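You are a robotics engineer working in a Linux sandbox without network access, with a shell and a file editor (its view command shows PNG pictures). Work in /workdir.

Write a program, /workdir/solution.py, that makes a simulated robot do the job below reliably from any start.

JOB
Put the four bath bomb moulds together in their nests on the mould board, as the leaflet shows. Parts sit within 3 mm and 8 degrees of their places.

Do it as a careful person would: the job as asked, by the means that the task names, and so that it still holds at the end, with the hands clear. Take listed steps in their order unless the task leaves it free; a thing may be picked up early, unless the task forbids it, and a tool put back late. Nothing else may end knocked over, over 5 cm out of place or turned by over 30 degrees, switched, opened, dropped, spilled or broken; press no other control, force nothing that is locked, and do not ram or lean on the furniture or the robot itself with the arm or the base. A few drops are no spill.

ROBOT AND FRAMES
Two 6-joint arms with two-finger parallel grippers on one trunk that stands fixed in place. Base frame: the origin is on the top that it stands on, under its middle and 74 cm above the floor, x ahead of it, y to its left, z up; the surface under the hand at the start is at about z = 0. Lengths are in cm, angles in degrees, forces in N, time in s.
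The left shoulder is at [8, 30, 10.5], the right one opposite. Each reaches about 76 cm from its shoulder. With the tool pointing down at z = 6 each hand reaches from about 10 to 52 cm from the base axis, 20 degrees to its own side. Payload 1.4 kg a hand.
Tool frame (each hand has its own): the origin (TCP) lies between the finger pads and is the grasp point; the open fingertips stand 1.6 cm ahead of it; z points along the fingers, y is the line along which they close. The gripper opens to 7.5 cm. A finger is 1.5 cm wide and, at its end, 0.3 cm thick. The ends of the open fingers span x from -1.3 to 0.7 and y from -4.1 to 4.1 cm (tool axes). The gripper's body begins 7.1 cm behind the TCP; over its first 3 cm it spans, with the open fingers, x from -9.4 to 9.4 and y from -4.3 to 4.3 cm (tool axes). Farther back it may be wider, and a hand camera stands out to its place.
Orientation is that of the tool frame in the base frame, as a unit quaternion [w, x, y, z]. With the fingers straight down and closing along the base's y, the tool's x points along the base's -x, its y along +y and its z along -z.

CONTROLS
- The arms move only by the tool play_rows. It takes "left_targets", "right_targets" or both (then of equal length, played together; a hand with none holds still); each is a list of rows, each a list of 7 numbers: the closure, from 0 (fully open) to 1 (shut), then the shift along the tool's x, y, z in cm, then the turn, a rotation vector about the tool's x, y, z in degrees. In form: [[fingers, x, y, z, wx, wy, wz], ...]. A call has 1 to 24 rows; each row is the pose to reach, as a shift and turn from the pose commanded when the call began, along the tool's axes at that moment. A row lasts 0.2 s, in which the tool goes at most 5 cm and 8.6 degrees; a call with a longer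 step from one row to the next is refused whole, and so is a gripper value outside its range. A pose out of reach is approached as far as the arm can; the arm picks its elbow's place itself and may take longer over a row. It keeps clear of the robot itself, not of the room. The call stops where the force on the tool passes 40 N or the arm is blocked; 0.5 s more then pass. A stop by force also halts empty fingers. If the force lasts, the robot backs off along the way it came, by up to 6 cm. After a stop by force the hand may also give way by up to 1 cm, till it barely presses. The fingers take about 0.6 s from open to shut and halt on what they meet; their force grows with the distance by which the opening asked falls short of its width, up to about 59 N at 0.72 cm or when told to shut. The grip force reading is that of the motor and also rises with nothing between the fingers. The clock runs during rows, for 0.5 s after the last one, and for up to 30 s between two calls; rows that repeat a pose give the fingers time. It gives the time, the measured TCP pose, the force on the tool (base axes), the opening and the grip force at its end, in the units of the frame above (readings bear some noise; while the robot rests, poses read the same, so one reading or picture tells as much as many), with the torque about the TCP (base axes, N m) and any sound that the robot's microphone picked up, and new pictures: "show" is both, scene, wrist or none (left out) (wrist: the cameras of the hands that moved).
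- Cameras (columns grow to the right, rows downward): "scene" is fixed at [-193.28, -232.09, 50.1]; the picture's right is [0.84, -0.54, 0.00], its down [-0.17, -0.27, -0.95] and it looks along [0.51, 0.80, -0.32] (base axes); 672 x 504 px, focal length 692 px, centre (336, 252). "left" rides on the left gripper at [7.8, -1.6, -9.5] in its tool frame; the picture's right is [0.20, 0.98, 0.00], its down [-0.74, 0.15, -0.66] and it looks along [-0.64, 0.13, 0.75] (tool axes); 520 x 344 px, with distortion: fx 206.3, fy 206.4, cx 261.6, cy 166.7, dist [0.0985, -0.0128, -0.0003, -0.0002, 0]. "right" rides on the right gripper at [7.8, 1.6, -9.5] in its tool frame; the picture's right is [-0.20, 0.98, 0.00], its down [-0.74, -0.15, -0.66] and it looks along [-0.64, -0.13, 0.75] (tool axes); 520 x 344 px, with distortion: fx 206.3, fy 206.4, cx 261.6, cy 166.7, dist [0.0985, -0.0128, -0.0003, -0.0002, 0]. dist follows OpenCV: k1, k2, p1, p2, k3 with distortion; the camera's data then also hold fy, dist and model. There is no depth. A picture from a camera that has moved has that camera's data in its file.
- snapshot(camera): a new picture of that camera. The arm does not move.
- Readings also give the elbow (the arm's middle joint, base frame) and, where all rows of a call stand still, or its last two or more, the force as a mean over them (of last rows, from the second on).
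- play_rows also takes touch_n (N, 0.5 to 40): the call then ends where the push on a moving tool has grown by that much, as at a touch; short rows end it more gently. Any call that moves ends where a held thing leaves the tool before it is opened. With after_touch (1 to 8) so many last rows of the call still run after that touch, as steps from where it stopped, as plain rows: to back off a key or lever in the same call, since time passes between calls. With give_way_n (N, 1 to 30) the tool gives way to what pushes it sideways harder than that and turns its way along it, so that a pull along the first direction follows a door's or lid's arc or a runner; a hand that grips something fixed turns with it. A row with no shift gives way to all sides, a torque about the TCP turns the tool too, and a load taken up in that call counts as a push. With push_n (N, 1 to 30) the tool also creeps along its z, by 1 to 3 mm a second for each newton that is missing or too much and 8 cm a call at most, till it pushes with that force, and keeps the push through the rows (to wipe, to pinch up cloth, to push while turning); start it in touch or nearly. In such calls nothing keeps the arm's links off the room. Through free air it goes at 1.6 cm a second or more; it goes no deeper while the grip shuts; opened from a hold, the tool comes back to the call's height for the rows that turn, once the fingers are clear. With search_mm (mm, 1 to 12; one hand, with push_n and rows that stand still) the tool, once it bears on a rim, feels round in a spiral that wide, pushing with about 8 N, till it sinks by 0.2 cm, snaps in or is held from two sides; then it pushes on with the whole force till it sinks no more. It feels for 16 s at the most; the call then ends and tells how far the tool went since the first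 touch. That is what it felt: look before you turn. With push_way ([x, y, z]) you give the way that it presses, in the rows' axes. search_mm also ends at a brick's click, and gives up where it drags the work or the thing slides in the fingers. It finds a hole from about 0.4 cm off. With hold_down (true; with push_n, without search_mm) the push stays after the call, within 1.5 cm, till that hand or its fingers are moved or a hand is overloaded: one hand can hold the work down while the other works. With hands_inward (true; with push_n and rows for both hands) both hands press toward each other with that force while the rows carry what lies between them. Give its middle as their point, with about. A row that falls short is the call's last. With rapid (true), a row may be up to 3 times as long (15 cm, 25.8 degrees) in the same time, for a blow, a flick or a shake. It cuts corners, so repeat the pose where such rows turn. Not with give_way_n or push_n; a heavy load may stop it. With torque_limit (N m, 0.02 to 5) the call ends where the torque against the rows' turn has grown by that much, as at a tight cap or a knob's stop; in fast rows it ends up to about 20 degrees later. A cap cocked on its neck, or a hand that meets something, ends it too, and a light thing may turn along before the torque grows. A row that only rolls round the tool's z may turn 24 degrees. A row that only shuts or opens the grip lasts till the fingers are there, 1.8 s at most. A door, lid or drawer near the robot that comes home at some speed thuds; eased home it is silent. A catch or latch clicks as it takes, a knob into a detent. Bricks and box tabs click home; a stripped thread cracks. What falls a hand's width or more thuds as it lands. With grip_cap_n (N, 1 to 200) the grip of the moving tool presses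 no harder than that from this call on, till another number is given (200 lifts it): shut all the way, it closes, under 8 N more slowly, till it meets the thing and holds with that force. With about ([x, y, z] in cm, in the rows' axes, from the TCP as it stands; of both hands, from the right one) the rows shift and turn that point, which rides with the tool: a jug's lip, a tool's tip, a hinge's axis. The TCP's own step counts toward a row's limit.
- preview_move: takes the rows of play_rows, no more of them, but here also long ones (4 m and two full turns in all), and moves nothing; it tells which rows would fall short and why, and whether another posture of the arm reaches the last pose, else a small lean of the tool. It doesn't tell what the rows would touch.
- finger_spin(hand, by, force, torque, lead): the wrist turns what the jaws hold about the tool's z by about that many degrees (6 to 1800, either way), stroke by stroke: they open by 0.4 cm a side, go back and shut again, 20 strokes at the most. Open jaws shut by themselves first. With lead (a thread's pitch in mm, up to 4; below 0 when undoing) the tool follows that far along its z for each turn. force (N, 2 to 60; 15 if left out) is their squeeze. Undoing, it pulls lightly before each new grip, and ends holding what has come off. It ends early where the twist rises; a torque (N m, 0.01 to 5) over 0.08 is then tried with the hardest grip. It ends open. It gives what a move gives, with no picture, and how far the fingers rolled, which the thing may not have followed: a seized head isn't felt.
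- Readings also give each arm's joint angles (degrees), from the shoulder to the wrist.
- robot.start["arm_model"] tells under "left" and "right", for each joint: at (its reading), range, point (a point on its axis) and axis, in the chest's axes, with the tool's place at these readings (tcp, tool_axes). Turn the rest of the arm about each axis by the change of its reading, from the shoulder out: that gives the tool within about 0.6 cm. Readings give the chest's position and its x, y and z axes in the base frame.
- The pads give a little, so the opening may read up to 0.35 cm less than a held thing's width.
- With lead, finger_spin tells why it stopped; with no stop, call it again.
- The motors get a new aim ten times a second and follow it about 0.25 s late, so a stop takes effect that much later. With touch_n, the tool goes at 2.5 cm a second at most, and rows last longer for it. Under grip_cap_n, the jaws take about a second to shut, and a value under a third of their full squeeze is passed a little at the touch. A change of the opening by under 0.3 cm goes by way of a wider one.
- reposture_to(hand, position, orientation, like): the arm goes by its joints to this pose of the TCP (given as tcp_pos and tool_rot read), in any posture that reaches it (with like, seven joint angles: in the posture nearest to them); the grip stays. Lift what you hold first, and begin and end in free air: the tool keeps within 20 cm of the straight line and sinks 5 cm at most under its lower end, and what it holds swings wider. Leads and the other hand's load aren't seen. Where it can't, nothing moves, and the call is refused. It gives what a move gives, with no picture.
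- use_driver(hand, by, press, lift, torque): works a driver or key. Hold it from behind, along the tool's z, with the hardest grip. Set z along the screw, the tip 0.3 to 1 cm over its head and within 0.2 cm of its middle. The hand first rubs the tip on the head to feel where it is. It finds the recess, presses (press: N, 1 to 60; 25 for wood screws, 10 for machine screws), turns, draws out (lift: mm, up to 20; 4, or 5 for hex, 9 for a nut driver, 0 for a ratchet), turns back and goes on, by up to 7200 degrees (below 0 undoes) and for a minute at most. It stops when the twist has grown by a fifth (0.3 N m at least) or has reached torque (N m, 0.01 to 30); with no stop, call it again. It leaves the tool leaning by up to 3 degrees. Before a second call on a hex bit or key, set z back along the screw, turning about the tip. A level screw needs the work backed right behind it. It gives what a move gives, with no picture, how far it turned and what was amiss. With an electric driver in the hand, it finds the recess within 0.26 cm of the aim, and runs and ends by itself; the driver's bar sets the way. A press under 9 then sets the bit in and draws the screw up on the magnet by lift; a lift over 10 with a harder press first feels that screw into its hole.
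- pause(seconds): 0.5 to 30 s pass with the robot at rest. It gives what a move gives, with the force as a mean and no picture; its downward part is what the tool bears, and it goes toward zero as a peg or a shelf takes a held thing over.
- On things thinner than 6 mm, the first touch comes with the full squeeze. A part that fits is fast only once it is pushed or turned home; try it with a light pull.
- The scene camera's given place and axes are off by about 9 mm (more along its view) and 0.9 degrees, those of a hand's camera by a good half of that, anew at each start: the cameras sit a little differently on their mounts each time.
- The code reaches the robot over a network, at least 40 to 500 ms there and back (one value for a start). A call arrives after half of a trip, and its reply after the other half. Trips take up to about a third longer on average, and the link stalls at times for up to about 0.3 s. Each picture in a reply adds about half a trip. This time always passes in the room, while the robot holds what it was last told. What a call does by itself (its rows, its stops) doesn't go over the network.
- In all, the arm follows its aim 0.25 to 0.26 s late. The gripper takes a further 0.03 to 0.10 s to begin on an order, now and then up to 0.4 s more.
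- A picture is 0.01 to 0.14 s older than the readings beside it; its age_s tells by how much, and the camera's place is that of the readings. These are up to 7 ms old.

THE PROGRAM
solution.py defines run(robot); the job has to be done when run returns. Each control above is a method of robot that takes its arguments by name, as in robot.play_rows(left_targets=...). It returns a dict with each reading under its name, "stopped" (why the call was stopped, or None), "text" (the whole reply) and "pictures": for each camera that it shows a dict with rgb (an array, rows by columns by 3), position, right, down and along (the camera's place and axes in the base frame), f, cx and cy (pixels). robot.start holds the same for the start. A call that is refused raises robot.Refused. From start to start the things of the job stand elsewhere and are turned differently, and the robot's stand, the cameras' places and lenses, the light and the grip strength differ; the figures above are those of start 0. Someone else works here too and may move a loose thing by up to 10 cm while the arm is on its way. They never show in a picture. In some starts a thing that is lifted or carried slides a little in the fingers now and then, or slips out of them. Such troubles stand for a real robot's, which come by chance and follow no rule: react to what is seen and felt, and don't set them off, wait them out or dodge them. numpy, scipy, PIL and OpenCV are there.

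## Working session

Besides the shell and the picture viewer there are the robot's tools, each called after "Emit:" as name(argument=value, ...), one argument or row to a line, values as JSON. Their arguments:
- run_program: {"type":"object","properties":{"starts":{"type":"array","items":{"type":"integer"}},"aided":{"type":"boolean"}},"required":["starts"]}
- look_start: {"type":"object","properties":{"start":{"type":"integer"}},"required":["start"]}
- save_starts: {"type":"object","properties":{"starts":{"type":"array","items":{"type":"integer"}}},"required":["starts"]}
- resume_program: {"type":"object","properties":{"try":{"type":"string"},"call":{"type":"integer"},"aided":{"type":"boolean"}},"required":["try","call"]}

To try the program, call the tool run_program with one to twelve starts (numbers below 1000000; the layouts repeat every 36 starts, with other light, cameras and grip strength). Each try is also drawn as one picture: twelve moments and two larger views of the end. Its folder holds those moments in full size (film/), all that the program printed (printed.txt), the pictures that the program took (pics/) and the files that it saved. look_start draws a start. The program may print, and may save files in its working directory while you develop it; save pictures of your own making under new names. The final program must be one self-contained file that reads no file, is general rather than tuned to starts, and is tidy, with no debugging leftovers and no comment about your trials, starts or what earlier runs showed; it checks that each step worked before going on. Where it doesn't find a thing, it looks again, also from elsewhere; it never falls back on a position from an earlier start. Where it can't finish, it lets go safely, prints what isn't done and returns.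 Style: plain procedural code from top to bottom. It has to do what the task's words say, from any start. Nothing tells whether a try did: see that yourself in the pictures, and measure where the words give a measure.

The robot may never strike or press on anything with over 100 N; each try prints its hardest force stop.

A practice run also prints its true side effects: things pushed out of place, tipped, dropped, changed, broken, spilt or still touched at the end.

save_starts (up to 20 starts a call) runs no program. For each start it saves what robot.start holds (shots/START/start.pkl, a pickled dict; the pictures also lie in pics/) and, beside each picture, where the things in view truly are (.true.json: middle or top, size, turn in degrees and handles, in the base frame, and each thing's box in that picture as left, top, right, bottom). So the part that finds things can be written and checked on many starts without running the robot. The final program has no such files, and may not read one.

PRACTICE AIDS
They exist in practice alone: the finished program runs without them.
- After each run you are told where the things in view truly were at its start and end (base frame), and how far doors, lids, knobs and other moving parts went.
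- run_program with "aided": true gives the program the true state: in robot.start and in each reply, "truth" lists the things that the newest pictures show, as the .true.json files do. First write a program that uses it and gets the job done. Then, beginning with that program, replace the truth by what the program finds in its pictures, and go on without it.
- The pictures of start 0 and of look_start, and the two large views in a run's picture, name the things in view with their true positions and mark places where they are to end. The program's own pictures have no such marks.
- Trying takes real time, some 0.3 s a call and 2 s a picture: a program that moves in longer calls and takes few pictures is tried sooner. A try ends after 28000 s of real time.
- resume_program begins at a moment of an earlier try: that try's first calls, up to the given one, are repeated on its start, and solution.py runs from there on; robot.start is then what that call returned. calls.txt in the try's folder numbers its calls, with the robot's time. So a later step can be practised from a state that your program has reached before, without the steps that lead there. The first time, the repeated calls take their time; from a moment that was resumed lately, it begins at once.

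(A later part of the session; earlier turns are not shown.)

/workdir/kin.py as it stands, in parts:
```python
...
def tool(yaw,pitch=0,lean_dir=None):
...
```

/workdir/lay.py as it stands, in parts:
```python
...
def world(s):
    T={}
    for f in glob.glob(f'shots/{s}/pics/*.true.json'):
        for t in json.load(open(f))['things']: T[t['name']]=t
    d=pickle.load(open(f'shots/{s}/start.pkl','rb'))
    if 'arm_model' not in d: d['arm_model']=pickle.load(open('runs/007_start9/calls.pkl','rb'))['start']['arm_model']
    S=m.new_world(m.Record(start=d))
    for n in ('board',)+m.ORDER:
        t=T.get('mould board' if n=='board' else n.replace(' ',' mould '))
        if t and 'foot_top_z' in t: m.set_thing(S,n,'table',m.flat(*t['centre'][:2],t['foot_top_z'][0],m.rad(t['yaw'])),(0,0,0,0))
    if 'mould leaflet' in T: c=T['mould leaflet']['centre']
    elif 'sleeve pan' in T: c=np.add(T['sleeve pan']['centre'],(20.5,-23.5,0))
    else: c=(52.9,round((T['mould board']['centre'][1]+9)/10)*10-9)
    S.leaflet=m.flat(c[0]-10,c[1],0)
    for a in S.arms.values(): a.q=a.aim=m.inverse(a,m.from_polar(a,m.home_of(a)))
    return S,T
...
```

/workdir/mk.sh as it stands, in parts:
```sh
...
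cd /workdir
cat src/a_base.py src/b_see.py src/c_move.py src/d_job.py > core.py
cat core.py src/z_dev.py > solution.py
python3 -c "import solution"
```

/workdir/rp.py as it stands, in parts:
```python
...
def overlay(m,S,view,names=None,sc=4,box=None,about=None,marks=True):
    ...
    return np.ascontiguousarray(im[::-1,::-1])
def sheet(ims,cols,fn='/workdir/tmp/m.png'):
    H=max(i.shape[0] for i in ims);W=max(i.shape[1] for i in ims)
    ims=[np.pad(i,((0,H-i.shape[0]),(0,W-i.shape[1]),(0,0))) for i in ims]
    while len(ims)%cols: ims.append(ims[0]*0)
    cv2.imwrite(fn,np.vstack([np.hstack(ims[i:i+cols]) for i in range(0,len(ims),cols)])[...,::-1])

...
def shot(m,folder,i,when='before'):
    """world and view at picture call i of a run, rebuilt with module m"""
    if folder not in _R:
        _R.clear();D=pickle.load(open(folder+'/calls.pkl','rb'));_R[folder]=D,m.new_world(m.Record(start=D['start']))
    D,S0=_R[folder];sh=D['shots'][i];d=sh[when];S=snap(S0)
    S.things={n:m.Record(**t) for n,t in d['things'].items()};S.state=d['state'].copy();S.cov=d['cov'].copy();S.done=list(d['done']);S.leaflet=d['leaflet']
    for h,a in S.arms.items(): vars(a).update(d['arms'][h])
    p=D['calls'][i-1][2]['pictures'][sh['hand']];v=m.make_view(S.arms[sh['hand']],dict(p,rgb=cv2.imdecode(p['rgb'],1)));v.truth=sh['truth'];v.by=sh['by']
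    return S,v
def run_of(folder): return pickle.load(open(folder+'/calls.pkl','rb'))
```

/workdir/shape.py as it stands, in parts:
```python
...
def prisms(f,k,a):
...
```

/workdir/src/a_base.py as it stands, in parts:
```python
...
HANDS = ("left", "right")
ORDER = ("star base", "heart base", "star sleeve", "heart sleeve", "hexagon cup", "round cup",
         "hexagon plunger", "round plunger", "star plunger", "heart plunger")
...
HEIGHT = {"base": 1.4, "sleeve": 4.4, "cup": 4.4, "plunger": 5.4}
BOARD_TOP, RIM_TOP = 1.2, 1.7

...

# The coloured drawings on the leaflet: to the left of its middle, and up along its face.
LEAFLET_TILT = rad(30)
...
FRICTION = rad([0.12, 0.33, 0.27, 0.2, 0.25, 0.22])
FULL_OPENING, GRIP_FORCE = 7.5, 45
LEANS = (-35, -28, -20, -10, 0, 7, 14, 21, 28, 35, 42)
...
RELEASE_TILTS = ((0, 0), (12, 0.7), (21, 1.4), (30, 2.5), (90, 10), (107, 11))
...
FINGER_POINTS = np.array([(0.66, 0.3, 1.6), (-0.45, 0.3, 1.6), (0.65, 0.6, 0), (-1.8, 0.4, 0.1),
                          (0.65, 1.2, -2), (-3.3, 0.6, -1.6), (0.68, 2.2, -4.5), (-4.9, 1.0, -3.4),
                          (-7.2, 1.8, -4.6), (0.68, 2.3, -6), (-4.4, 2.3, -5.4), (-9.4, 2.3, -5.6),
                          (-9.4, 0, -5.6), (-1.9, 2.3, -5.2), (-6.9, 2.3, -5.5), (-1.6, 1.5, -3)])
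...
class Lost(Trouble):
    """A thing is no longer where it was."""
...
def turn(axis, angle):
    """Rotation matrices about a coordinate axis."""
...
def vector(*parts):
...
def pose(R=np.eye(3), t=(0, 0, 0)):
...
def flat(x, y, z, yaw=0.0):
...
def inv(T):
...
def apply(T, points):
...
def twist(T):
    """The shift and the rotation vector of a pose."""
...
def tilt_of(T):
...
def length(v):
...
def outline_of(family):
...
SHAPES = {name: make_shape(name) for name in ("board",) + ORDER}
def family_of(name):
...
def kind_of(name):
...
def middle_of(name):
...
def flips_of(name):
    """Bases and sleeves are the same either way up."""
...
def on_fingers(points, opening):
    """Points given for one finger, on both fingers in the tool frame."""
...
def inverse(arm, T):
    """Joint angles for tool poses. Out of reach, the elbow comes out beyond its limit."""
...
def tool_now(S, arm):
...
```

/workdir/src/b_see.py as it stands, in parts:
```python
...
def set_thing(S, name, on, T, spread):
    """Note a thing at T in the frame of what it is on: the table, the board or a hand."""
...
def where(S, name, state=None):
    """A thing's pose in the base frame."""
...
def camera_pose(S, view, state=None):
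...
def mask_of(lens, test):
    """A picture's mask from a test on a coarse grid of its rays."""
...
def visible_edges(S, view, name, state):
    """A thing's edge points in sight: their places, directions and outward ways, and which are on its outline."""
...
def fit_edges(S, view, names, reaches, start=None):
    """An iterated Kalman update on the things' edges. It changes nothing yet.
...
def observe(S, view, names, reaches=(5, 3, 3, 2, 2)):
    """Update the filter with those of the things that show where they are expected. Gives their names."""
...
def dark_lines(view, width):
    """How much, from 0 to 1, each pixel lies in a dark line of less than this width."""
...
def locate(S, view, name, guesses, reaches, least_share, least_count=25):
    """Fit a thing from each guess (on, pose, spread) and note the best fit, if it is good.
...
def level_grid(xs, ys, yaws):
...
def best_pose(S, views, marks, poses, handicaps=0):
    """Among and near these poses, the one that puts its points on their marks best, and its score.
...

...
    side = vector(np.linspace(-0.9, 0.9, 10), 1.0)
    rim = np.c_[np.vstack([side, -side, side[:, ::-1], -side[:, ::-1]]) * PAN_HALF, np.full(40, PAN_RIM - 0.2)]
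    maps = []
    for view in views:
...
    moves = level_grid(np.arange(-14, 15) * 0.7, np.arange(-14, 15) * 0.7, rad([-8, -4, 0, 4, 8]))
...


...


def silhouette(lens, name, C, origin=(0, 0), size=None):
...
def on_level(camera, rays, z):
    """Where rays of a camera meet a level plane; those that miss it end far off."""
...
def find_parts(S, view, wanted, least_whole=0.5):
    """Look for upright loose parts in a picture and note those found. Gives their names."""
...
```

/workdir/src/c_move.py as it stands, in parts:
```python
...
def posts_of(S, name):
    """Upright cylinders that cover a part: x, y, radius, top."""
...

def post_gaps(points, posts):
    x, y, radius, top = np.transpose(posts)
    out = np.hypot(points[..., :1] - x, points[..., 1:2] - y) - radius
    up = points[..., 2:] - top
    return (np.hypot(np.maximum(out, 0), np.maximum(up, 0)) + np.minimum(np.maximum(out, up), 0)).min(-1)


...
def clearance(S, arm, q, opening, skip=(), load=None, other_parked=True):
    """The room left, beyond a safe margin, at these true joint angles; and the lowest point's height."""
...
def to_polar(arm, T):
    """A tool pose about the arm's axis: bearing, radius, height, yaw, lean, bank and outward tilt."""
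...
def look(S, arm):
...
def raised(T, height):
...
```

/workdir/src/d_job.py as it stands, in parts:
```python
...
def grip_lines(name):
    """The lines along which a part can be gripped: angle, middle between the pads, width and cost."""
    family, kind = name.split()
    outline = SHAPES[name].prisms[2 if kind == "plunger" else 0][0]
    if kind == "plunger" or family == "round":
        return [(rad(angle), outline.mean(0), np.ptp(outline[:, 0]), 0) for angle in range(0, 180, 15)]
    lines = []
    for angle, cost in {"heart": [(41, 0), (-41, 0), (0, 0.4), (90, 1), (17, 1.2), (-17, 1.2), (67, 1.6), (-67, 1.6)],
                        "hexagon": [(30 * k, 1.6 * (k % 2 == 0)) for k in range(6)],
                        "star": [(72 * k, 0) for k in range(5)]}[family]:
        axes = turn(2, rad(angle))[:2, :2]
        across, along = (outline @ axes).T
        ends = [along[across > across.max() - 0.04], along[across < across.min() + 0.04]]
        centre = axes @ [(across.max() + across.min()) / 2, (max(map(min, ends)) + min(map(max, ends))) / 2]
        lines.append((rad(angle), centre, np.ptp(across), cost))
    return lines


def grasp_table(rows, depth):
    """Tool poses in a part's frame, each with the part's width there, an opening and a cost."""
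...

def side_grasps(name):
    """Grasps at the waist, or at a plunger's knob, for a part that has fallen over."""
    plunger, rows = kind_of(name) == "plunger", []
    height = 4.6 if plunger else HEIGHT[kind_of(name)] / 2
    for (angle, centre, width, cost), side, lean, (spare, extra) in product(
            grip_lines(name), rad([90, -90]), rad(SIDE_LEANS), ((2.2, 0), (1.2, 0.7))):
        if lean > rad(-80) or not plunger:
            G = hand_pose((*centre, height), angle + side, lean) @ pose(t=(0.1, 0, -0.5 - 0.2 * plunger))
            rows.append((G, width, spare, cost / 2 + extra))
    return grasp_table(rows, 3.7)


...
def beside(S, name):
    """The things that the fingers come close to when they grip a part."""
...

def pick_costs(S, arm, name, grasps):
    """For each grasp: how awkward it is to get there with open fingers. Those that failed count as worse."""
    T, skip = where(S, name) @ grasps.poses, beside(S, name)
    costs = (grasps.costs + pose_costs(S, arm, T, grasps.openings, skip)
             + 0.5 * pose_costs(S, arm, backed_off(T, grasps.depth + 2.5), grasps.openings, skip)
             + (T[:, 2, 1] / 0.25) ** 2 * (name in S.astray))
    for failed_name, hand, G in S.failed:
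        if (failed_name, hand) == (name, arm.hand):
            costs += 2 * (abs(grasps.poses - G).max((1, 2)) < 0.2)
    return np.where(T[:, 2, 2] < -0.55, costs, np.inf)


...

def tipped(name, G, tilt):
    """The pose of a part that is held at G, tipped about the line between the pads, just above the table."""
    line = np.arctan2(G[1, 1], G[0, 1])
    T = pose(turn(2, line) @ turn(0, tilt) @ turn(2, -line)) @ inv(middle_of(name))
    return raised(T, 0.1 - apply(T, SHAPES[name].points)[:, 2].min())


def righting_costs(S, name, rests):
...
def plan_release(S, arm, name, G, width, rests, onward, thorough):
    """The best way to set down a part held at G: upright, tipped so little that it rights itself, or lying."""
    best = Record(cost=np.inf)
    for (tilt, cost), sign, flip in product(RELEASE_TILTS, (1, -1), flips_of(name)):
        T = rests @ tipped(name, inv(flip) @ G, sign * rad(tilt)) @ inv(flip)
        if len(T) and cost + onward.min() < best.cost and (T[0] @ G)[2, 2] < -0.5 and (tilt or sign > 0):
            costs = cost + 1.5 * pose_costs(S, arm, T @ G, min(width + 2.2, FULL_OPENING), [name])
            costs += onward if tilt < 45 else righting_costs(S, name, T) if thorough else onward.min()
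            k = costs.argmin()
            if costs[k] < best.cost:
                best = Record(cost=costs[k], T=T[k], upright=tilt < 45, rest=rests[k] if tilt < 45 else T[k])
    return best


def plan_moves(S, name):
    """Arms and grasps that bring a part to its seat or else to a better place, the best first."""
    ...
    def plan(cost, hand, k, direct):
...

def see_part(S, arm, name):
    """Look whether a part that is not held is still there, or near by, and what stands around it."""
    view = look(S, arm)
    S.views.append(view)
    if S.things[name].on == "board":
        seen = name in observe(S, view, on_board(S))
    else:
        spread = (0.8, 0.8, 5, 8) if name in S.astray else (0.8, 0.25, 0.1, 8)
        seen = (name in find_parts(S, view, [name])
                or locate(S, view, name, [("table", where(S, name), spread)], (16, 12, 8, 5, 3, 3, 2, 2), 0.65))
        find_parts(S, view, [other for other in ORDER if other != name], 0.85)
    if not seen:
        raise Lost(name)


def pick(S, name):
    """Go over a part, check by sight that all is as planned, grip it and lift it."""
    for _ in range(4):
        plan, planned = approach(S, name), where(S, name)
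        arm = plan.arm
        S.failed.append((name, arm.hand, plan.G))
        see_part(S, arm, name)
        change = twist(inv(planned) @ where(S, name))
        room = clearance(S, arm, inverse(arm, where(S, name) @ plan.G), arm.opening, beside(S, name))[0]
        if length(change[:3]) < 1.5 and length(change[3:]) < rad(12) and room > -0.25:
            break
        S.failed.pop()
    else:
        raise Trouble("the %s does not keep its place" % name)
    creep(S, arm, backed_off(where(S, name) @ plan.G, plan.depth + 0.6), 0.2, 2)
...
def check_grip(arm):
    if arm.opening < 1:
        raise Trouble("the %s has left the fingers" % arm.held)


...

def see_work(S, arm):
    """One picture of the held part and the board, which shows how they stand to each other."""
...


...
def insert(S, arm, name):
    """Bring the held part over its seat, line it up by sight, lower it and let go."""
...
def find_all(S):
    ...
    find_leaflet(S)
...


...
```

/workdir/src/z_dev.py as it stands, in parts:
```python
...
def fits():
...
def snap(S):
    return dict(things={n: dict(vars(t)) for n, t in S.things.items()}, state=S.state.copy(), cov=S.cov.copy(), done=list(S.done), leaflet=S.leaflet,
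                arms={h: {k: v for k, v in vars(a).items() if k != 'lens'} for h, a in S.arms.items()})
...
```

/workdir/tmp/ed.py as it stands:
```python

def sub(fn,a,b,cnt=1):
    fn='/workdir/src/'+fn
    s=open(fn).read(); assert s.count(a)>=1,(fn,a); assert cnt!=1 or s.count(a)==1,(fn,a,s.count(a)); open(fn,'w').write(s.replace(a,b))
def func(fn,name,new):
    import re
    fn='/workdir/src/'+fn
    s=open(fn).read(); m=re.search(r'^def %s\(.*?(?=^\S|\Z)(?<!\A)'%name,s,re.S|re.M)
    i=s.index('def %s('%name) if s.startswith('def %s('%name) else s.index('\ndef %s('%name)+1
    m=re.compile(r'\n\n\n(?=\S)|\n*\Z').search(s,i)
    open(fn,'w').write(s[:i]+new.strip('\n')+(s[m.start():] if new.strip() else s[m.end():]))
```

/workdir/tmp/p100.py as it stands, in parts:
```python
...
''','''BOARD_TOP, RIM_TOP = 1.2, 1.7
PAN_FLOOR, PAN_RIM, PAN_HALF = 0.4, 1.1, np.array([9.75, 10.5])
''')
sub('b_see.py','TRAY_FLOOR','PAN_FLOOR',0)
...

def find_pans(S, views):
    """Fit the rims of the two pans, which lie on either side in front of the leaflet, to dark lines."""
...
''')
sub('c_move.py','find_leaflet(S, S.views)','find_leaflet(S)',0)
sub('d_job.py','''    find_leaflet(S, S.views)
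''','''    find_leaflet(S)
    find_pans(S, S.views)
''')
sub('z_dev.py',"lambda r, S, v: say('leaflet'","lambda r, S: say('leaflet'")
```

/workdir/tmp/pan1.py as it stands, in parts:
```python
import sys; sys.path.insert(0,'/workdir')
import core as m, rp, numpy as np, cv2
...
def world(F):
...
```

```bash
cd /workdir; cat > tmp/p101.py <<'EOF'
from ed import *
func('b_see.py','find_pans','''
def find_pan(S, views, guess):
    """Fit the rim of a pan to the dark lines in pictures. Where it does not show, the guess stands."""
    side = vector(np.linspace(-0.9, 0.9, 10), 1.0)
    rim = np.c_[np.vstack([side, -side, side[:, ::-1], -side[:, ::-1]]) * PAN_HALF, np.full(40, PAN_RIM - 0.2)]
    maps = []
    for view in views:
        camera = camera_pose(S, view)
        on_board = mask_of(view.arm.lens, lambda rays: abs(apply(
            inv(where(S, "board")), on_level(camera, rays, BOARD_TOP))[:, :2]).max(1) < 9.3)
        maps.append((cv2.GaussianBlur(dark_lines(view, 9), (0, 0), 2) - 0.15) * ~on_board)
    moves = level_grid(np.arange(-14, 15) * 0.7, np.arange(-14, 15) * 0.7, rad([-8, -4, 0, 4, 8]))
    best, score = best_pose(S, views, [(rim, maps)], guess @ moves, length(twist(moves) * [1, 1, 1, 1, 1, 8]) / 2)
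    return best if score > 1.5 else guess


def off_rim(pan, points):
    """How far points are outside the rim of a pan; below 0 inside."""
    return (abs(apply(inv(pan), points)[..., :2]) - PAN_HALF).max(-1)
''')
sub('d_job.py','''    find_pans(S, S.views)
''','''    S.pans = [find_pan(S, S.views, S.leaflet @ flat(*at, 0)) for at in PAN_PLACES]
''')
sub('a_base.py','''PAN_FLOOR, PAN_RIM, PAN_HALF = 0.4, 1.1, np.array([9.75, 10.5])
''','''
# The two pans, which lie on either side in front of the leaflet.
PAN_FLOOR, PAN_RIM, PAN_HALF, PAN_PLACES = 0.4, 1.1, (9.75, 10.5), ((-10.5, -23.5), (-10.5, 23.5))
''')
EOF
cd tmp && python3 p101.py && cd .. && ./mk.sh
export OMP_NUM_THREADS=1 OPENBLAS_NUM_THREADS=1; cat > tmp/pan2.py <<'EOF'
import sys,time; sys.path.insert(0,'/workdir'); sys.path.insert(0,'/workdir/tmp')
from pan1 import *
def tp(t): return m.flat(*t['centre'][:2],0,m.rad(t['yaw']+90))
allr=[]
for F in sys.argv[1:]:
    S,tr,D=world(F)
    pans=[m.find_pan(S,S.views,S.leaflet@m.flat(*at,0)) for at in m.PAN_PLACES]; first=list(pans)
    names=['plunger pan','sleeve pan']; out=[]
    e0=max(m.length(P[:2,3]-tr[n]['centre'][:2]) for P,n in zip(pans,names))
    for k in sorted(D['shots']):
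        sh=D['shots'][k]
        for n in names:
            if n in sh['truth']: tr[n]=sh['truth'][n]
        if sh['by']!='see_part' or D['shots'].get(max(j for j in D['shots'] if j<k))['by']=='see_work': continue
        S2,v=rp.shot(m,F,k,'after'); tool=m.tool_now(S2,v.arm)
        loose=[n for n,t in S2.things.items() if n!='board' and t.on=='table']
        n=min(loose,key=lambda n:m.length((m.where(S2,n)-tool)[:2,3])); t=sh['truth'].get(n.replace(' ',' mould '))
        if not t: continue
        at=(m.where(S2,n)@m.middle_of(n))[None,:3,3]
        if m.length(at[0,:2]-t['centre'][:2])>4: continue
        for j in range(2):
            if abs(m.off_rim(pans[j],at))<7:
                pans[j]=m.find_pan(S2,[v],pans[j]); true=m.off_rim(tp(tr[names[j]]),np.array([t['centre']]))[0]
                e=m.off_rim(pans[j],at)[0]-true; e1=m.off_rim(first[j],at)[0]-true
                if abs(true)<5:
                    allr.append((e,e1,'base' in n))
                    if abs(e)>.6: out.append((k,n,round(true,1),round(e,1),round(e1,1)))
    print(F[5:],'survey err %.1f'%e0,[tuple(map(str,o)) for o in out],flush=True)
a=np.array(allr); print(len(a),'refit',np.percentile(abs(a[:,0]),[50,90,97,100]),'survey only',np.percentile(abs(a[:,1]),[50,90,97,100]),'bases',np.percentile(abs(a[a[:,2]>0,0]),[50,90,100]))
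EOF
timeout 560 python3 tmp/pan2.py runs/01[7-9]_* runs/02* | tr -d "'" | cut -c1-220
```

```text
017_start14 survey err 1.8 []
017_start25 survey err 1.2 []
017_start8 survey err 1.3 []
017_start9 survey err 1.1 []
018_start37 survey err 0.9 []
018_start42 survey err 1.1 []
018_start49 survey err 1.2 [(134, star sleeve, 4.8, -0.8, -0.1)]
018_start72 survey err 0.4 []
019_start40 survey err 1.6 []
019_start46 survey err 1.8 []
019_start63 survey err 1.8 []
019_start65 survey err 2.0 []
019_start68 survey err 1.2 [(210, hexagon cup, 4.3, -0.9, -0.2)]
019_start71 survey err 0.8 []
020_start41 survey err 2.3 []
020_start43 survey err 0.9 []
020_start47 survey err 0.9 []
020_start48 survey err 0.5 []
020_start51 survey err 1.2 []
020_start52 survey err 0.9 [(275, star plunger, 4.1, -0.7, 0.0)]
020_start54 survey err 1.5 []
020_start55 survey err 1.3 []
020_start67 survey err 1.5 [(103, star sleeve, 4.9, -0.7, -0.4)]
021_start56 survey err 1.3 []
021_start57 survey err 1.2 []
021_start59 survey err 2.9 []
021_start60 survey err 1.2 []
021_start62 survey err 1.1 []
021_start64 survey err 1.8 [(248, heart sleeve, -4.4, -0.8, -0.0), (250, heart sleeve, -4.4, -0.6, 0.0)]
112 refit [0.17 0.5  0.73 0.88] survey only [0.16 2.33 5.06 5.07] bases [0.13 0.41 0.56]
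```

```bash
cd /workdir; cat > tmp/p102.py <<'EOF'
from ed import *
sub('d_job.py','(17, 1.2), (-17, 1.2), (67, 1.6), (-67, 1.6)]','(17, 2.5), (-17, 2.5), (67, 3.5), (-67, 3.5)]')
sub('d_job.py','''            rows.append((G, width, spare, cost / 2 + extra))
    return grasp_table(rows, 3.7)
''','''            rows.append((G, width, spare, cost / 2 + extra))
    return grasp_table(rows + end_grasps(name), 3.7)
''')
sub('d_job.py','''def side_grasps(name):
''','''def end_grasps(name):
    """Grasps by its two ends, or by the faces of a plunger's head, for a part that lies in a tight place."""
    outline, rows = outline_of(family_of(name)), []
    width = SHAPES[name].prisms[0][3] if kind_of(name) == "plunger" else HEIGHT[kind_of(name)]
    for angle, side, (tips, extra) in product(rad(np.arange(0, 360, 15)), rad([90, -90]), ((1.1, 0), (1.5, 1))):
        G = flat(0, 0, width / 2, angle) @ pose(turn(1, -np.pi / 2) @ turn(2, side), (tips + 1.6, 0, 0))
        beneath = (outline @ turn(2, angle)[:2, :2])[:, 0].max()
        rows.append((G, width, 1.4, 3 + extra + 3 * max(2.3 - beneath, 0)))
    return rows


def side_grasps(name):
''')
sub('d_job.py','''def pick_costs(S, arm, name, grasps):
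''','''def rim_costs(S, name, T, opening):
    """How far fingertips that open at these tool poses would catch the rim of a pan and drag it to the part."""
    tips = apply(T, on_fingers(FINGER_POINTS[:2], opening))
    middle = (where(S, name) @ middle_of(name))[None, :3, 3]
    beyond = np.max([-np.sign(off_rim(pan, middle)) * off_rim(pan, tips) for pan in S.pans], 0)
    return 4 * (np.clip(beyond + 0.65, 0, 1.5) * np.clip((PAN_RIM + 0.3 - tips[..., 2]) / 0.3, 0, 1)).max(-1)


def pick_costs(S, arm, name, grasps):
''')
sub('d_job.py','''             + (T[:, 2, 1] / 0.25) ** 2 * (name in S.astray))
''','''             + rim_costs(S, name, T, grasps.openings) + (T[:, 2, 1] / 0.25) ** 2 * (name in S.astray))
''')
func('d_job.py','tipped','''
def tipped(name, G, tilt):
    """The pose of a part that is held at G, tipped about a line across the fingers, just above the table."""
    line = np.arctan2(*G[1::-1, int(not by_ends(G))])
    T = pose(turn(2, line) @ turn(0, tilt) @ turn(2, -line)) @ inv(middle_of(name))
    return raised(T, 0.1 - apply(T, SHAPES[name].points)[:, 2].min())
''')
sub('d_job.py','''def tipped(name, G, tilt):''','''def by_ends(G):
    return abs(G[2, 1]) > 0.7


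def tipped(name, G, tilt):''')
sub('d_job.py','''    best = Record(cost=np.inf)
    for (tilt, cost), sign, flip in product(RELEASE_TILTS, (1, -1), flips_of(name)):
''','''    best = Record(cost=np.inf)
    tilts = [(tilt, cost) for tilt, cost in RELEASE_TILTS if tilt > 45 or not by_ends(G)]
    for (tilt, cost), sign, flip in product(tilts, (1, -1), flips_of(name)):
''')
func('d_job.py','see_part','''
def see_part(S, arm, name):
    """Look whether a part that is not held is still there, or near by, and what stands around it."""
    view = look(S, arm)
    S.views.append(view)
    if S.things[name].on == "board":
        seen = name in observe(S, view, on_board(S))
    else:
        spread = (0.8, 0.8, 5, 8) if name in S.astray else (0.8, 0.25, 0.1, 8)
        seen = (name in find_parts(S, view, [name])
                or locate(S, view, name, [("table", where(S, name), spread)], (16, 12, 8, 5, 3, 3, 2, 2), 0.65))
        find_parts(S, view, [other for other in ORDER if other != name], 0.85)
        S.pans = [find_pan(S, [view], pan) if abs(off_rim(pan, where(S, name)[None, :3, 3])) < 7 else pan
                  for pan in S.pans]
    if not seen:
        raise Lost(name)
''')
sub('d_job.py','''        arm = plan.arm
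        S.failed.append((name, arm.hand, plan.G))
''','''        arm, rim = plan.arm, rim_costs(S, name, planned @ plan.G, plan.opening)
        S.failed.append((name, arm.hand, plan.G))
''')
sub('d_job.py','''        change = twist(inv(planned) @ where(S, name))
        room = clearance(S, arm, inverse(arm, where(S, name) @ plan.G), arm.opening, beside(S, name))[0]
        if length(change[:3]) < 1.5 and length(change[3:]) < rad(12) and room > -0.25:
            break
''','''        change, T = twist(inv(planned) @ where(S, name)), where(S, name) @ plan.G
        room = clearance(S, arm, inverse(arm, T), arm.opening, beside(S, name))[0]
        if (length(change[:3]) < 1.5 and length(change[3:]) < rad(12) and room > -0.25
                and rim_costs(S, name, T, plan.opening) < rim + 1.2):
            break
''')
sub('d_job.py','arm.opening < 1:','arm.opening < EMPTY:',0)
sub('a_base.py','FULL_OPENING, GRIP_FORCE = 7.5, 45','FULL_OPENING, EMPTY, GRIP_FORCE = 7.5, 0.8, 45')
sub('z_dev.py',"leaflet=S.leaflet,","leaflet=S.leaflet, pans=list(S.pans), astray=set(S.astray), lost=set(S.lost), failed=list(S.failed),")
EOF
cd tmp && python3 p102.py && cd .. && ./mk.sh
python3 - <<'EOF'
s=open('/workdir/rp.py').read()
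s=s.replace("S.leaflet=d['leaflet']\n","S.leaflet=d['leaflet']\n    S.pans=list(d.get('pans') or ([] if S.leaflet is None else [S.leaflet@m.flat(*at,0) for at in m.PAN_PLACES]));S.astray=set(d.get('astray',()));S.lost=set(d.get('lost',()));S.failed=list(d.get('failed',()))\n")
open('/workdir/rp.py','w').write(s)
EOF
W=190 ./lg.sh 021_start56 170 215 'PLAN|STANCE|TROUBLE|PRACTICE|RELEASE' | head -12; echo; W=190 ./lg.sh 021_start57 290 340 'PLAN|STANCE|TROUBLE|PRACTICE|RELEASE' | head -12; echo;  W=190 ./lg.sh 021_start64 470 530 'PLAN|STANCE|TROUBLE|PRACTICE|RELEASE' | head -22
```

```text
[174] RELEASE 3.1257862524333264 (array([31.93, 3.66, 1.38]), 30, array([52.55, 43.57, 3.15, 6.39, 43.26, -.25]))
[176] TROUBLE Trouble('the right arm stopped: stopped in row 16 (right hand): the held thing left the tool; the commanded pose is now the measured one') 7 ['put_in_place', 'advance', 'put_aw
[189] STANCE True ('table', array([ 16.26, -20.77, 2.02]), array([1., ., .]), 90) s1 heas 85/27 | s1 heas 83/73 | s3 heas 84/42 truth {'centre': [17.1, -20.7, 1.9], 'yaw': -90.0, 'tilt': 90}
[189] TROUBLE Trouble('no grasp brings the heart sleeve to its nest') 5 ['put_in_place', 'advance', 'pick', 'approach']
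[189] TROUBLE Trouble('no grasp brings the heart sleeve to its nest') 5 ['put_in_place', 'advance', 'pick', 'approach']
[189] TROUBLE Trouble('no grasp brings the heart sleeve to its nest') 5 ['put_in_place', 'advance', 'pick', 'approach']
[189] TROUBLE Trouble('no grasp brings the heart sleeve to its nest') 5 ['put_in_place', 'advance', 'pick', 'approach']
[189] TROUBLE Trouble('no grasp brings the heart sleeve to its nest') 5 ['put_in_place', 'advance', 'pick', 'approach']
[189] TROUBLE Trouble('no grasp brings the heart sleeve to its nest') 5 ['put_in_place', 'advance', 'pick', 'approach']
[189] TROUBLE Trouble('no grasp brings the heart sleeve to its nest') 5 ['put_in_place', 'advance', 'pick', 'approach']
[189] TROUBLE Trouble('no grasp brings the heart sleeve to its nest') 5 ['put_in_place', 'advance', 'pick', 'approach']
[189] TROUBLE Trouble('no grasp brings the heart sleeve to its nest') 5 ['put_in_place', 'advance', 'pick', 'approach']

[292] PLAN round plunger right cost .10 slack 0 polar [-32.3 16.98 6.1 -42.71 14. .01] theta 14 direct True
[302] PRACTICE DROP round plunger [ 31.12 -19.09 10.75]
[305] TROUBLE Trouble('practice drop') 7 ['put_in_place', 'advance', 'insert', 'hover', 'travel', 'follow', 'play']
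[319] STANCE True ('table', array([ 34.41, -17.33, 3.13]), array([ .79, .55, -.26]), 105) s0 roup 32/31 | s1 roup 119/25 | s1 roup 62/41 truth {'centre': [33.8, -17.8, 3.1], 'yaw': 61.0, 'ti
[319] TROUBLE Trouble('no grasp brings the round plunger to its nest') 5 ['put_in_place', 'advance', 'pick', 'approach']
[319] TROUBLE Trouble('no grasp brings the round plunger to its nest') 5 ['put_in_place', 'advance', 'pick', 'approach']
[319] TROUBLE Trouble('no grasp brings the round plunger to its nest') 5 ['put_in_place', 'advance', 'pick', 'approach']
[319] TROUBLE Trouble('no grasp brings the round plunger to its nest') 5 ['put_in_place', 'advance', 'pick', 'approach']
[319] TROUBLE Trouble('no grasp brings the round plunger to its nest') 5 ['put_in_place', 'advance', 'pick', 'approach']
[319] TROUBLE Trouble('no grasp brings the round plunger to its nest') 5 ['put_in_place', 'advance', 'pick', 'approach']
[319] TROUBLE Trouble('no grasp brings the round plunger to its nest') 5 ['put_in_place', 'advance', 'pick', 'approach']
[319] TROUBLE Trouble('no grasp brings the round plunger to its nest') 5 ['put_in_place', 'advance', 'pick', 'approach']

[478] PRACTICE DROP star plunger [35.08 .24 9.74]
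[481] TROUBLE Trouble('practice drop') 7 ['put_in_place', 'advance', 'insert', 'hover', 'travel', 'follow', 'play']
[494] STANCE True ('table', array([30.42, 4.33, 3.38]), array([-.59, .75, -.3 ]), 108) s2 stap 133/30 | s3 stap 124/41 | s0 stap 86/27 truth {'centre': [31.1, 3.4, 3.3], 'yaw': -134.0, 'tilt
[496] PLAN star plunger left cost 7.95 slack .3 polar [-46.1 33.2 3.36 -5.9 30.61 .87] theta 77 direct False
[497] TROUBLE Lost('star plunger') 4 ['put_in_place', 'advance', 'pick', 'see_part']
[511] STANCE True ('table', array([30.63, 4.55, 3.08]), array([-.59, .75, -.29]), 107) s2 stap 47/36 | s1 stap 128/40 | s1 stap 121/29 truth {'centre': [31.1, 3.4, 3.3], 'yaw': -134.0, 'tilt
[513] PLAN star plunger left cost 8.79 slack .6 polar [-45.54 33.11 3.02 -6.57 37.97 .69] theta 69 direct False
[514] TROUBLE Lost('star plunger') 4 ['put_in_place', 'advance', 'pick', 'see_part']
[528] STANCE True ('table', array([30.66, 4.65, 3.14]), array([-.59, .75, -.29]), 107) s0 stap 47/27 | s1 stap 128/32 | s1 stap 115/41 truth {'centre': [31.1, 3.4, 3.3], 'yaw': -134.0, 'tilt
[530] PLAN star plunger left cost 10.55 slack .6 polar [-45.38 33.06 3.08 -6.93 38.04 .84] theta 69 direct False
```

```bash
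cd /workdir; export OMP_NUM_THREADS=1 OPENBLAS_NUM_THREADS=1; cat > tmp/eg.py <<'EOF'
import sys,time; sys.path.insert(0,'/workdir'); sys.path.insert(0,'/workdir/tmp')
from pan1 import *
def state(F,k,when='after'):
    S0,tr,D=world(F)
    S,v=rp.shot(m,F,k,when)
    S.views=S0.views
    for w in S.views: w.arm=S.arms[w.arm.hand]
    return S,v
if __name__=='__main__':
  ims=[]
  for F,k,n in (('runs/021_start56',189,'heart sleeve'),('runs/021_start57',319,'round plunger'),('runs/021_start64',494,'star plunger')):
    S,v=state(F,k); S.astray={n}
    print(F,n in S.things, n in S.things and m.where(S,n)[:3,2:].T)
    ims.append(rp.overlay(m,S,v,[n],2,420,n))
    for S.slack in (0,.3,.6):
        t0=time.time(); P=list(m.plan_moves(S,n))
        print(' slack',S.slack,len(P),'%.1fs'%(time.time()-t0),[(p.arm.hand,round(p.cost,1),'end' if m.by_ends(p.G) else 'side',np.round(m.to_polar(p.arm,m.where(S,n)@p.G)[:6]*[57.3,1,1,57.3,57.3,57.3])) for p in P[:2]], sum(m.by_ends(p.G) for p in P))
  rp.sheet(ims,3)
EOF
rm -f tmp/m.png; python3 tmp/eg.py | sed 's/array//g; s/np.float64//g; s/  */ /g'
```

```text
runs/021_start56 True [[ 1. 0. 0. ]
 [ 14.06 -20.78 2.01]]
 slack 0 18 1.1s [('right', (15.8), 'end', ([ 44., 14., 5., 47., -11., -0.])), ('right', (15.8), 'end', ([ 45., 15., 4., 45., -26., -0.]))] 18
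 slack 0.3 20 1.2s [('right', (15.5), 'end', ([ 44., 14., 5., 47., -11., -0.])), ('right', (15.6), 'end', ([ 45., 15., 4., 45., -26., -0.]))] 20
 slack 0.6 21 1.2s [('right', (15.3), 'end', ([ 44., 14., 5., 47., -11., -0.])), ('right', (15.4), 'end', ([41., 14., 5., 49., 4., -0.]))] 21
runs/021_start57 True [[ 0.79 0.55 -0.26]
 [ 32.27 -18.81 3.84]]
 slack 0 2 2.5s [('left', (17.3), 'end', ([-60., 54., 6., 12., 25., -17.])), ('left', (18.0), 'end', ([-60., 54., 6., 12., 25., -17.]))] 2
 slack 0.3 4 2.4s [('left', (16.8), 'end', ([-60., 54., 6., 12., 25., -17.])), ('left', (17.7), 'end', ([-60., 54., 6., 12., 25., -17.]))] 4
 slack 0.6 4 2.3s [('left', (16.5), 'end', ([-60., 54., 6., 12., 25., -17.])), ('left', (17.4), 'end', ([-60., 54., 6., 18., 39., -20.]))] 4
runs/021_start64 True [[-0.59 0.75 -0.3 ]
 [32.02 2.31 4.2 ]]
 slack 0 11 1.4s [('right', (18.5), 'end', ([ 54., 41., 6., -5., 29., -20.])), ('left', (18.7), 'end', ([-49., 36., 6., 97., 29., -20.]))] 11
 slack 0.3 21 1.5s [('left', (7.9), 'side', ([-46., 33., 3., -6., 31., 1.])), ('left', (8.7), 'side', ([-46., 33., 3., -6., 31., 1.]))] 19
 slack 0.6 29 1.6s [('left', (5.4), 'side', ([-46., 33., 3., -6., 46., 1.])), ('left', (5.6), 'side', ([-46., 33., 3., -6., 39., 1.]))] 23
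```

View /workdir/tmp/m.png

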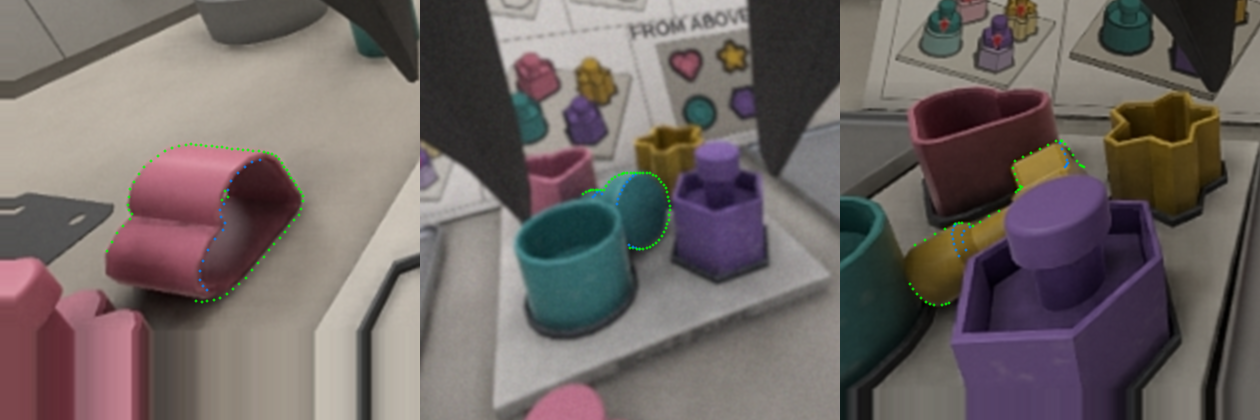

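```bash
cd /workdir; export OMP_NUM_THREADS=1 OPENBLAS_NUM_THREADS=1; cat > tmp/eg2.py <<'EOF'
from eg import *
import glob
ims=[]
for F in sorted(glob.glob('runs/021*')):
    D=rp.run_of(F); L=open(F+'/log.txt').read().split('\n')
    for k in sorted(D['shots']):
        sh=D['shots'][k]
        if sh['by'] not in('see_part','pick'): continue
        S,v=rp.shot(m,F,k); tool=m.tool_now(S,v.arm)
        if v.arm.held: continue
        n=min([n for n in S.things if n!='board'],key=lambda n:m.length((m.where(S,n)@m.middle_of(n)-tool)[:3,3]-3*tool[:3,2]))
        c=[n for n in S.things if n!='board' and m.tilt_of(m.where(S,n))>.2 and m.length((m.where(S,n)@m.middle_of(n)-tool)[:3,3])<12]
        if not c: continue
        n=c[0]; S.astray={n}
        cnt=len(m.visible_edges(S,v,n,S.state).points); out=[]
        for reaches,spread in (((16,12,8,5,3,3,2,2),(.8,.8,5,8)),((8,5,3,3,2,2),(.4,.4,4,4)),((5,3,3,2,2),(.3,.3,2,2))):
            S,v=rp.shot(m,F,k); T=m.where(S,n); m.set_thing(S,n,'table',T,spread); f=m.fit_edges(S,v,[n],reaches)
            out.append('%d/%d s%d d%.1f'%(f.fits[n][0],100*f.fits[n][1],f.surprise,m.length(f.state[S.slots[n]][:3])))
        lost=any(l.startswith('[%d] TROUBLE Lost'%k) for l in L)
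        print(F[5:],k,sh['by'],n,cnt,out,'LOST' if lost else '')
        if lost and len(ims)<6: S,v=rp.shot(m,F,k); ims.append(rp.overlay(m,S,v,[n],3,400,n))
rp.sheet(ims,3)
EOF
rm -f tmp/m.png; PYTHONPATH=tmp python3 tmp/eg2.py
```

```text
Traceback (most recent call last):
  File "/workdir/tmp/eg2.py", line 1, in <module>
    from eg import *
  File "/workdir/tmp/eg.py", line 2, in <module>
    from pan1 import *
  File "/workdir/tmp/pan1.py", line 2, in <module>
    import core as m, rp, numpy as np, cv2
  File "/workdir/core.py", line 13, in <module>
    import cv2
ModuleNotFoundError: No module named 'cv2'
```

View /workdir/tmp/m.png

```text
The path /workdir/tmp/m.png does not exist. Please provide a valid path.
```

```bash
cd /workdir; export OMP_NUM_THREADS=1 OPENBLAS_NUM_THREADS=1; python3 tmp/eg2.py
```

```text
021_start56 166 see_part heart sleeve 113 ['113/96 s0 d0.4', '113/96 s1 d0.4', '113/94 s2 d0.4'] 
021_start56 169 pick heart sleeve 113 ['113/96 s0 d0.0', '113/96 s0 d0.0', '113/97 s0 d0.0'] 
021_start59 98 see_part star base 71 ['70/91 s0 d0.3', '70/92 s0 d0.3', '71/94 s1 d0.2'] 
021_start59 100 pick star base 68 ['68/86 s0 d0.1', '68/89 s0 d0.1', '68/89 s0 d0.1'] 
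021_start59 272 see_part hexagon cup 108 ['117/98 s0 d0.4', '117/97 s0 d0.4', '117/96 s1 d0.3'] 
021_start59 274 pick hexagon cup 108 ['108/96 s0 d0.2', '108/97 s0 d0.2', '108/96 s0 d0.2'] 
021_start59 344 see_part round cup 98 ['98/74 s0 d0.1', '98/84 s0 d0.1', '98/81 s0 d0.1'] 
021_start59 346 pick round cup 98 ['98/75 s0 d0.1', '98/79 s0 d0.1', '98/74 s0 d0.0'] 
021_start60 406 see_part heart plunger 132 ['130/76 s0 d0.3', '132/75 s0 d0.2', '132/78 s1 d0.2'] 
021_start60 408 pick heart plunger 153 ['153/73 s0 d0.2', '153/74 s0 d0.2', '153/73 s0 d0.2'] 
021_start62 283 see_part heart sleeve 108 ['106/99 s0 d0.1', '106/99 s0 d0.1', '106/99 s0 d0.1'] 
021_start62 285 pick heart sleeve 106 ['106/94 s0 d0.1', '106/96 s0 d0.1', '106/94 s0 d0.1'] 
021_start64 190 see_part heart base 79 ['79/91 s0 d0.1', '79/91 s0 d0.1', '79/92 s0 d0.1'] 
021_start64 192 pick heart base 79 ['79/91 s0 d0.1', '79/88 s0 d0.1', '79/89 s0 d0.1'] 
021_start64 393 see_part round plunger 133 ['133/84 s0 d0.1', '133/84 s0 d0.1', '133/85 s0 d0.1'] 
021_start64 395 pick round plunger 129 ['129/88 s0 d0.0', '129/86 s0 d0.0', '129/87 s0 d0.0'] 
021_start64 414 see_part round plunger 138 ['149/87 s16 d1.4', '138/32 s3 d0.7', '138/21 s0 d0.2'] 
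021_start64 416 see_part round plunger 144 ['145/85 s0 d0.1', '145/86 s0 d0.1', '145/85 s0 d0.1'] 
021_start64 418 pick round plunger 143 ['143/88 s0 d0.2', '143/90 s0 d0.2', '143/89 s0 d0.2'] 
021_start64 497 see_part star plunger 36 ['51/60 s2 d0.9', '36/91 s0 d0.3', '36/88 s1 d0.3'] LOST
021_start64 514 see_part star plunger 2 ['0/0 s0 d0.0', '0/0 s0 d0.0', '0/0 s0 d0.0'] LOST
021_start64 531 see_part star plunger 2 ['0/0 s0 d0.0', '0/0 s0 d0.0', '0/0 s0 d0.0'] LOST
021_start64 546 see_part star plunger 21 ['18/72 s2 d0.9', '11/100 s0 d0.4', '13/100 s1 d0.3'] LOST
021_start64 560 see_part star plunger 8 ['0/0 s0 d0.0', '0/0 s0 d0.0', '0/0 s0 d0.0'] LOST
021_start64 575 see_part star plunger 12 ['24/70 s2 d0.9', '19/57 s3 d0.7', '10/40 s1 d0.3'] LOST
021_start64 592 see_part star plunger 2 ['0/0 s0 d0.0', '0/0 s0 d0.0', '0/0 s0 d0.0'] LOST
021_start64 607 see_part star plunger 20 ['16/93 s0 d0.4', '11/100 s0 d0.3', '14/92 s1 d0.3'] LOST
021_start64 621 see_part star plunger 8 ['0/0 s0 d0.0', '0/0 s0 d0.0', '0/0 s0 d0.0'] LOST
021_start64 641 see_part star plunger 71 ['64/90 s0 d0.5', '63/92 s1 d0.4', '65/76 s3 d0.4'] 
021_start64 643 pick star plunger 55 ['55/85 s0 d0.1', '54/85 s0 d0.1', '55/81 s0 d0.1'] 
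021_start64 694 see_part star plunger 145 ['136/78 s14 d1.0', '143/44 s5 d0.5', '144/18 s3 d0.3'] 
021_start64 700 see_part star plunger 148 ['153/75 s0 d0.4', '151/76 s1 d0.3', '151/77 s2 d0.3'] 
021_start64 702 pick star plunger 146 ['147/80 s0 d0.2', '147/81 s0 d0.2', '148/81 s2 d0.2'] 
```

View /workdir/tmp/m.png

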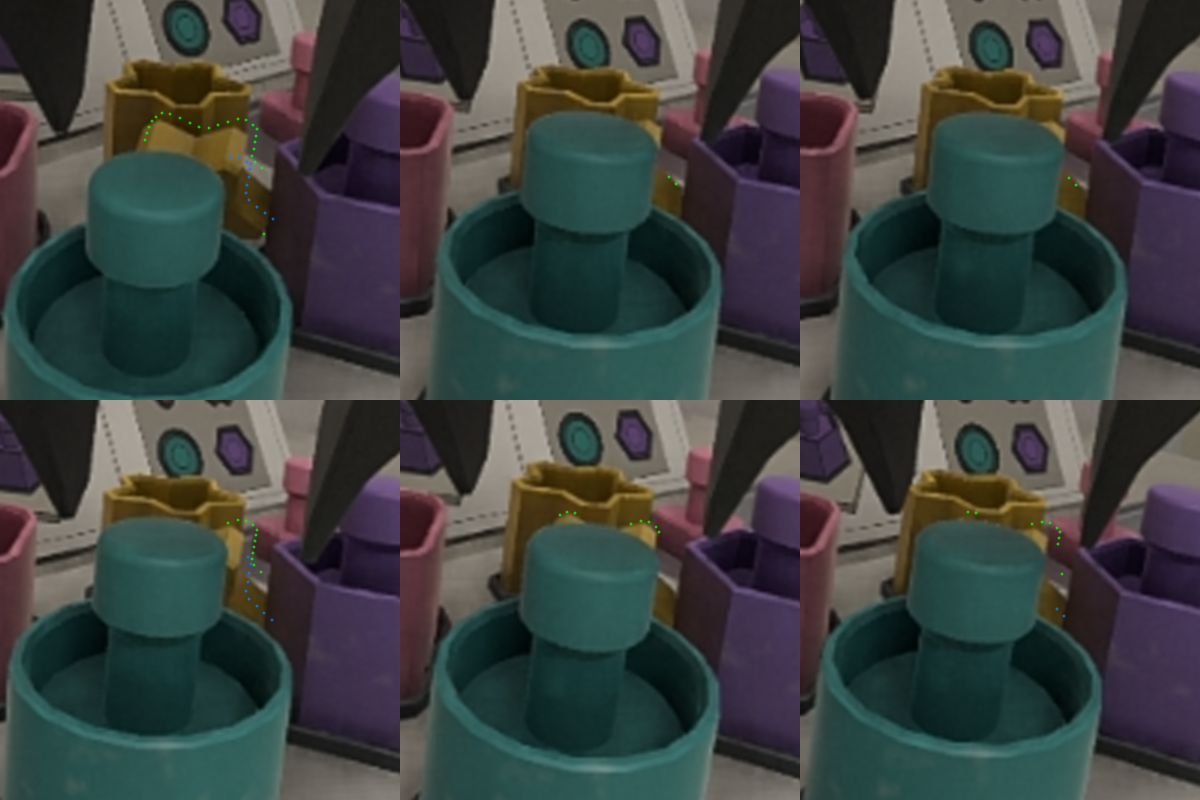

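```bash
cd /workdir; cat > tmp/p103.py <<'EOF'
from ed import *
sub('c_move.py','''def post_gaps(points, posts):''','''def standing_posts(S, skip):
    """The cylinders of all parts that are not held or skipped, and one for the mast."""
    return [MAST] + [post for name, thing in S.things.items() if name != "board" and name not in skip
                     and thing.on not in HANDS for post in posts_of(S, name)]


def post_gaps(points, posts):''')
EOF
grep -n "posts_of\|S.failed" src/*.py
```

```text
src/c_move.py:18:def posts_of(S, name):
src/c_move.py:67:             and thing.on not in HANDS for post in posts_of(S, name)]
src/c_move.py:420:    if sum(failed[0] == name for failed in S.failed) > 1:
src/d_job.py:96:    for failed_name, hand, G in S.failed:
src/d_job.py:133:             for post in posts_of(S, other)] + [(0, 0, 8, 9)] + [(*arm.base[:2], 10, 9) for arm in S.arms.values()]
src/d_job.py:269:        S.failed.append((name, arm.hand, plan.G))
src/d_job.py:276:        S.failed.pop()
src/d_job.py:294:    S.failed.pop()
src/z_dev.py:102:    return dict(things={n: dict(vars(t)) for n, t in S.things.items()}, state=S.state.copy(), cov=S.cov.copy(), done=list(S.done), leaflet=S.leaflet, pans=list(S.pans), astray=set(S.astray), lost=set(S.lost), failed=list(S.failed),
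```

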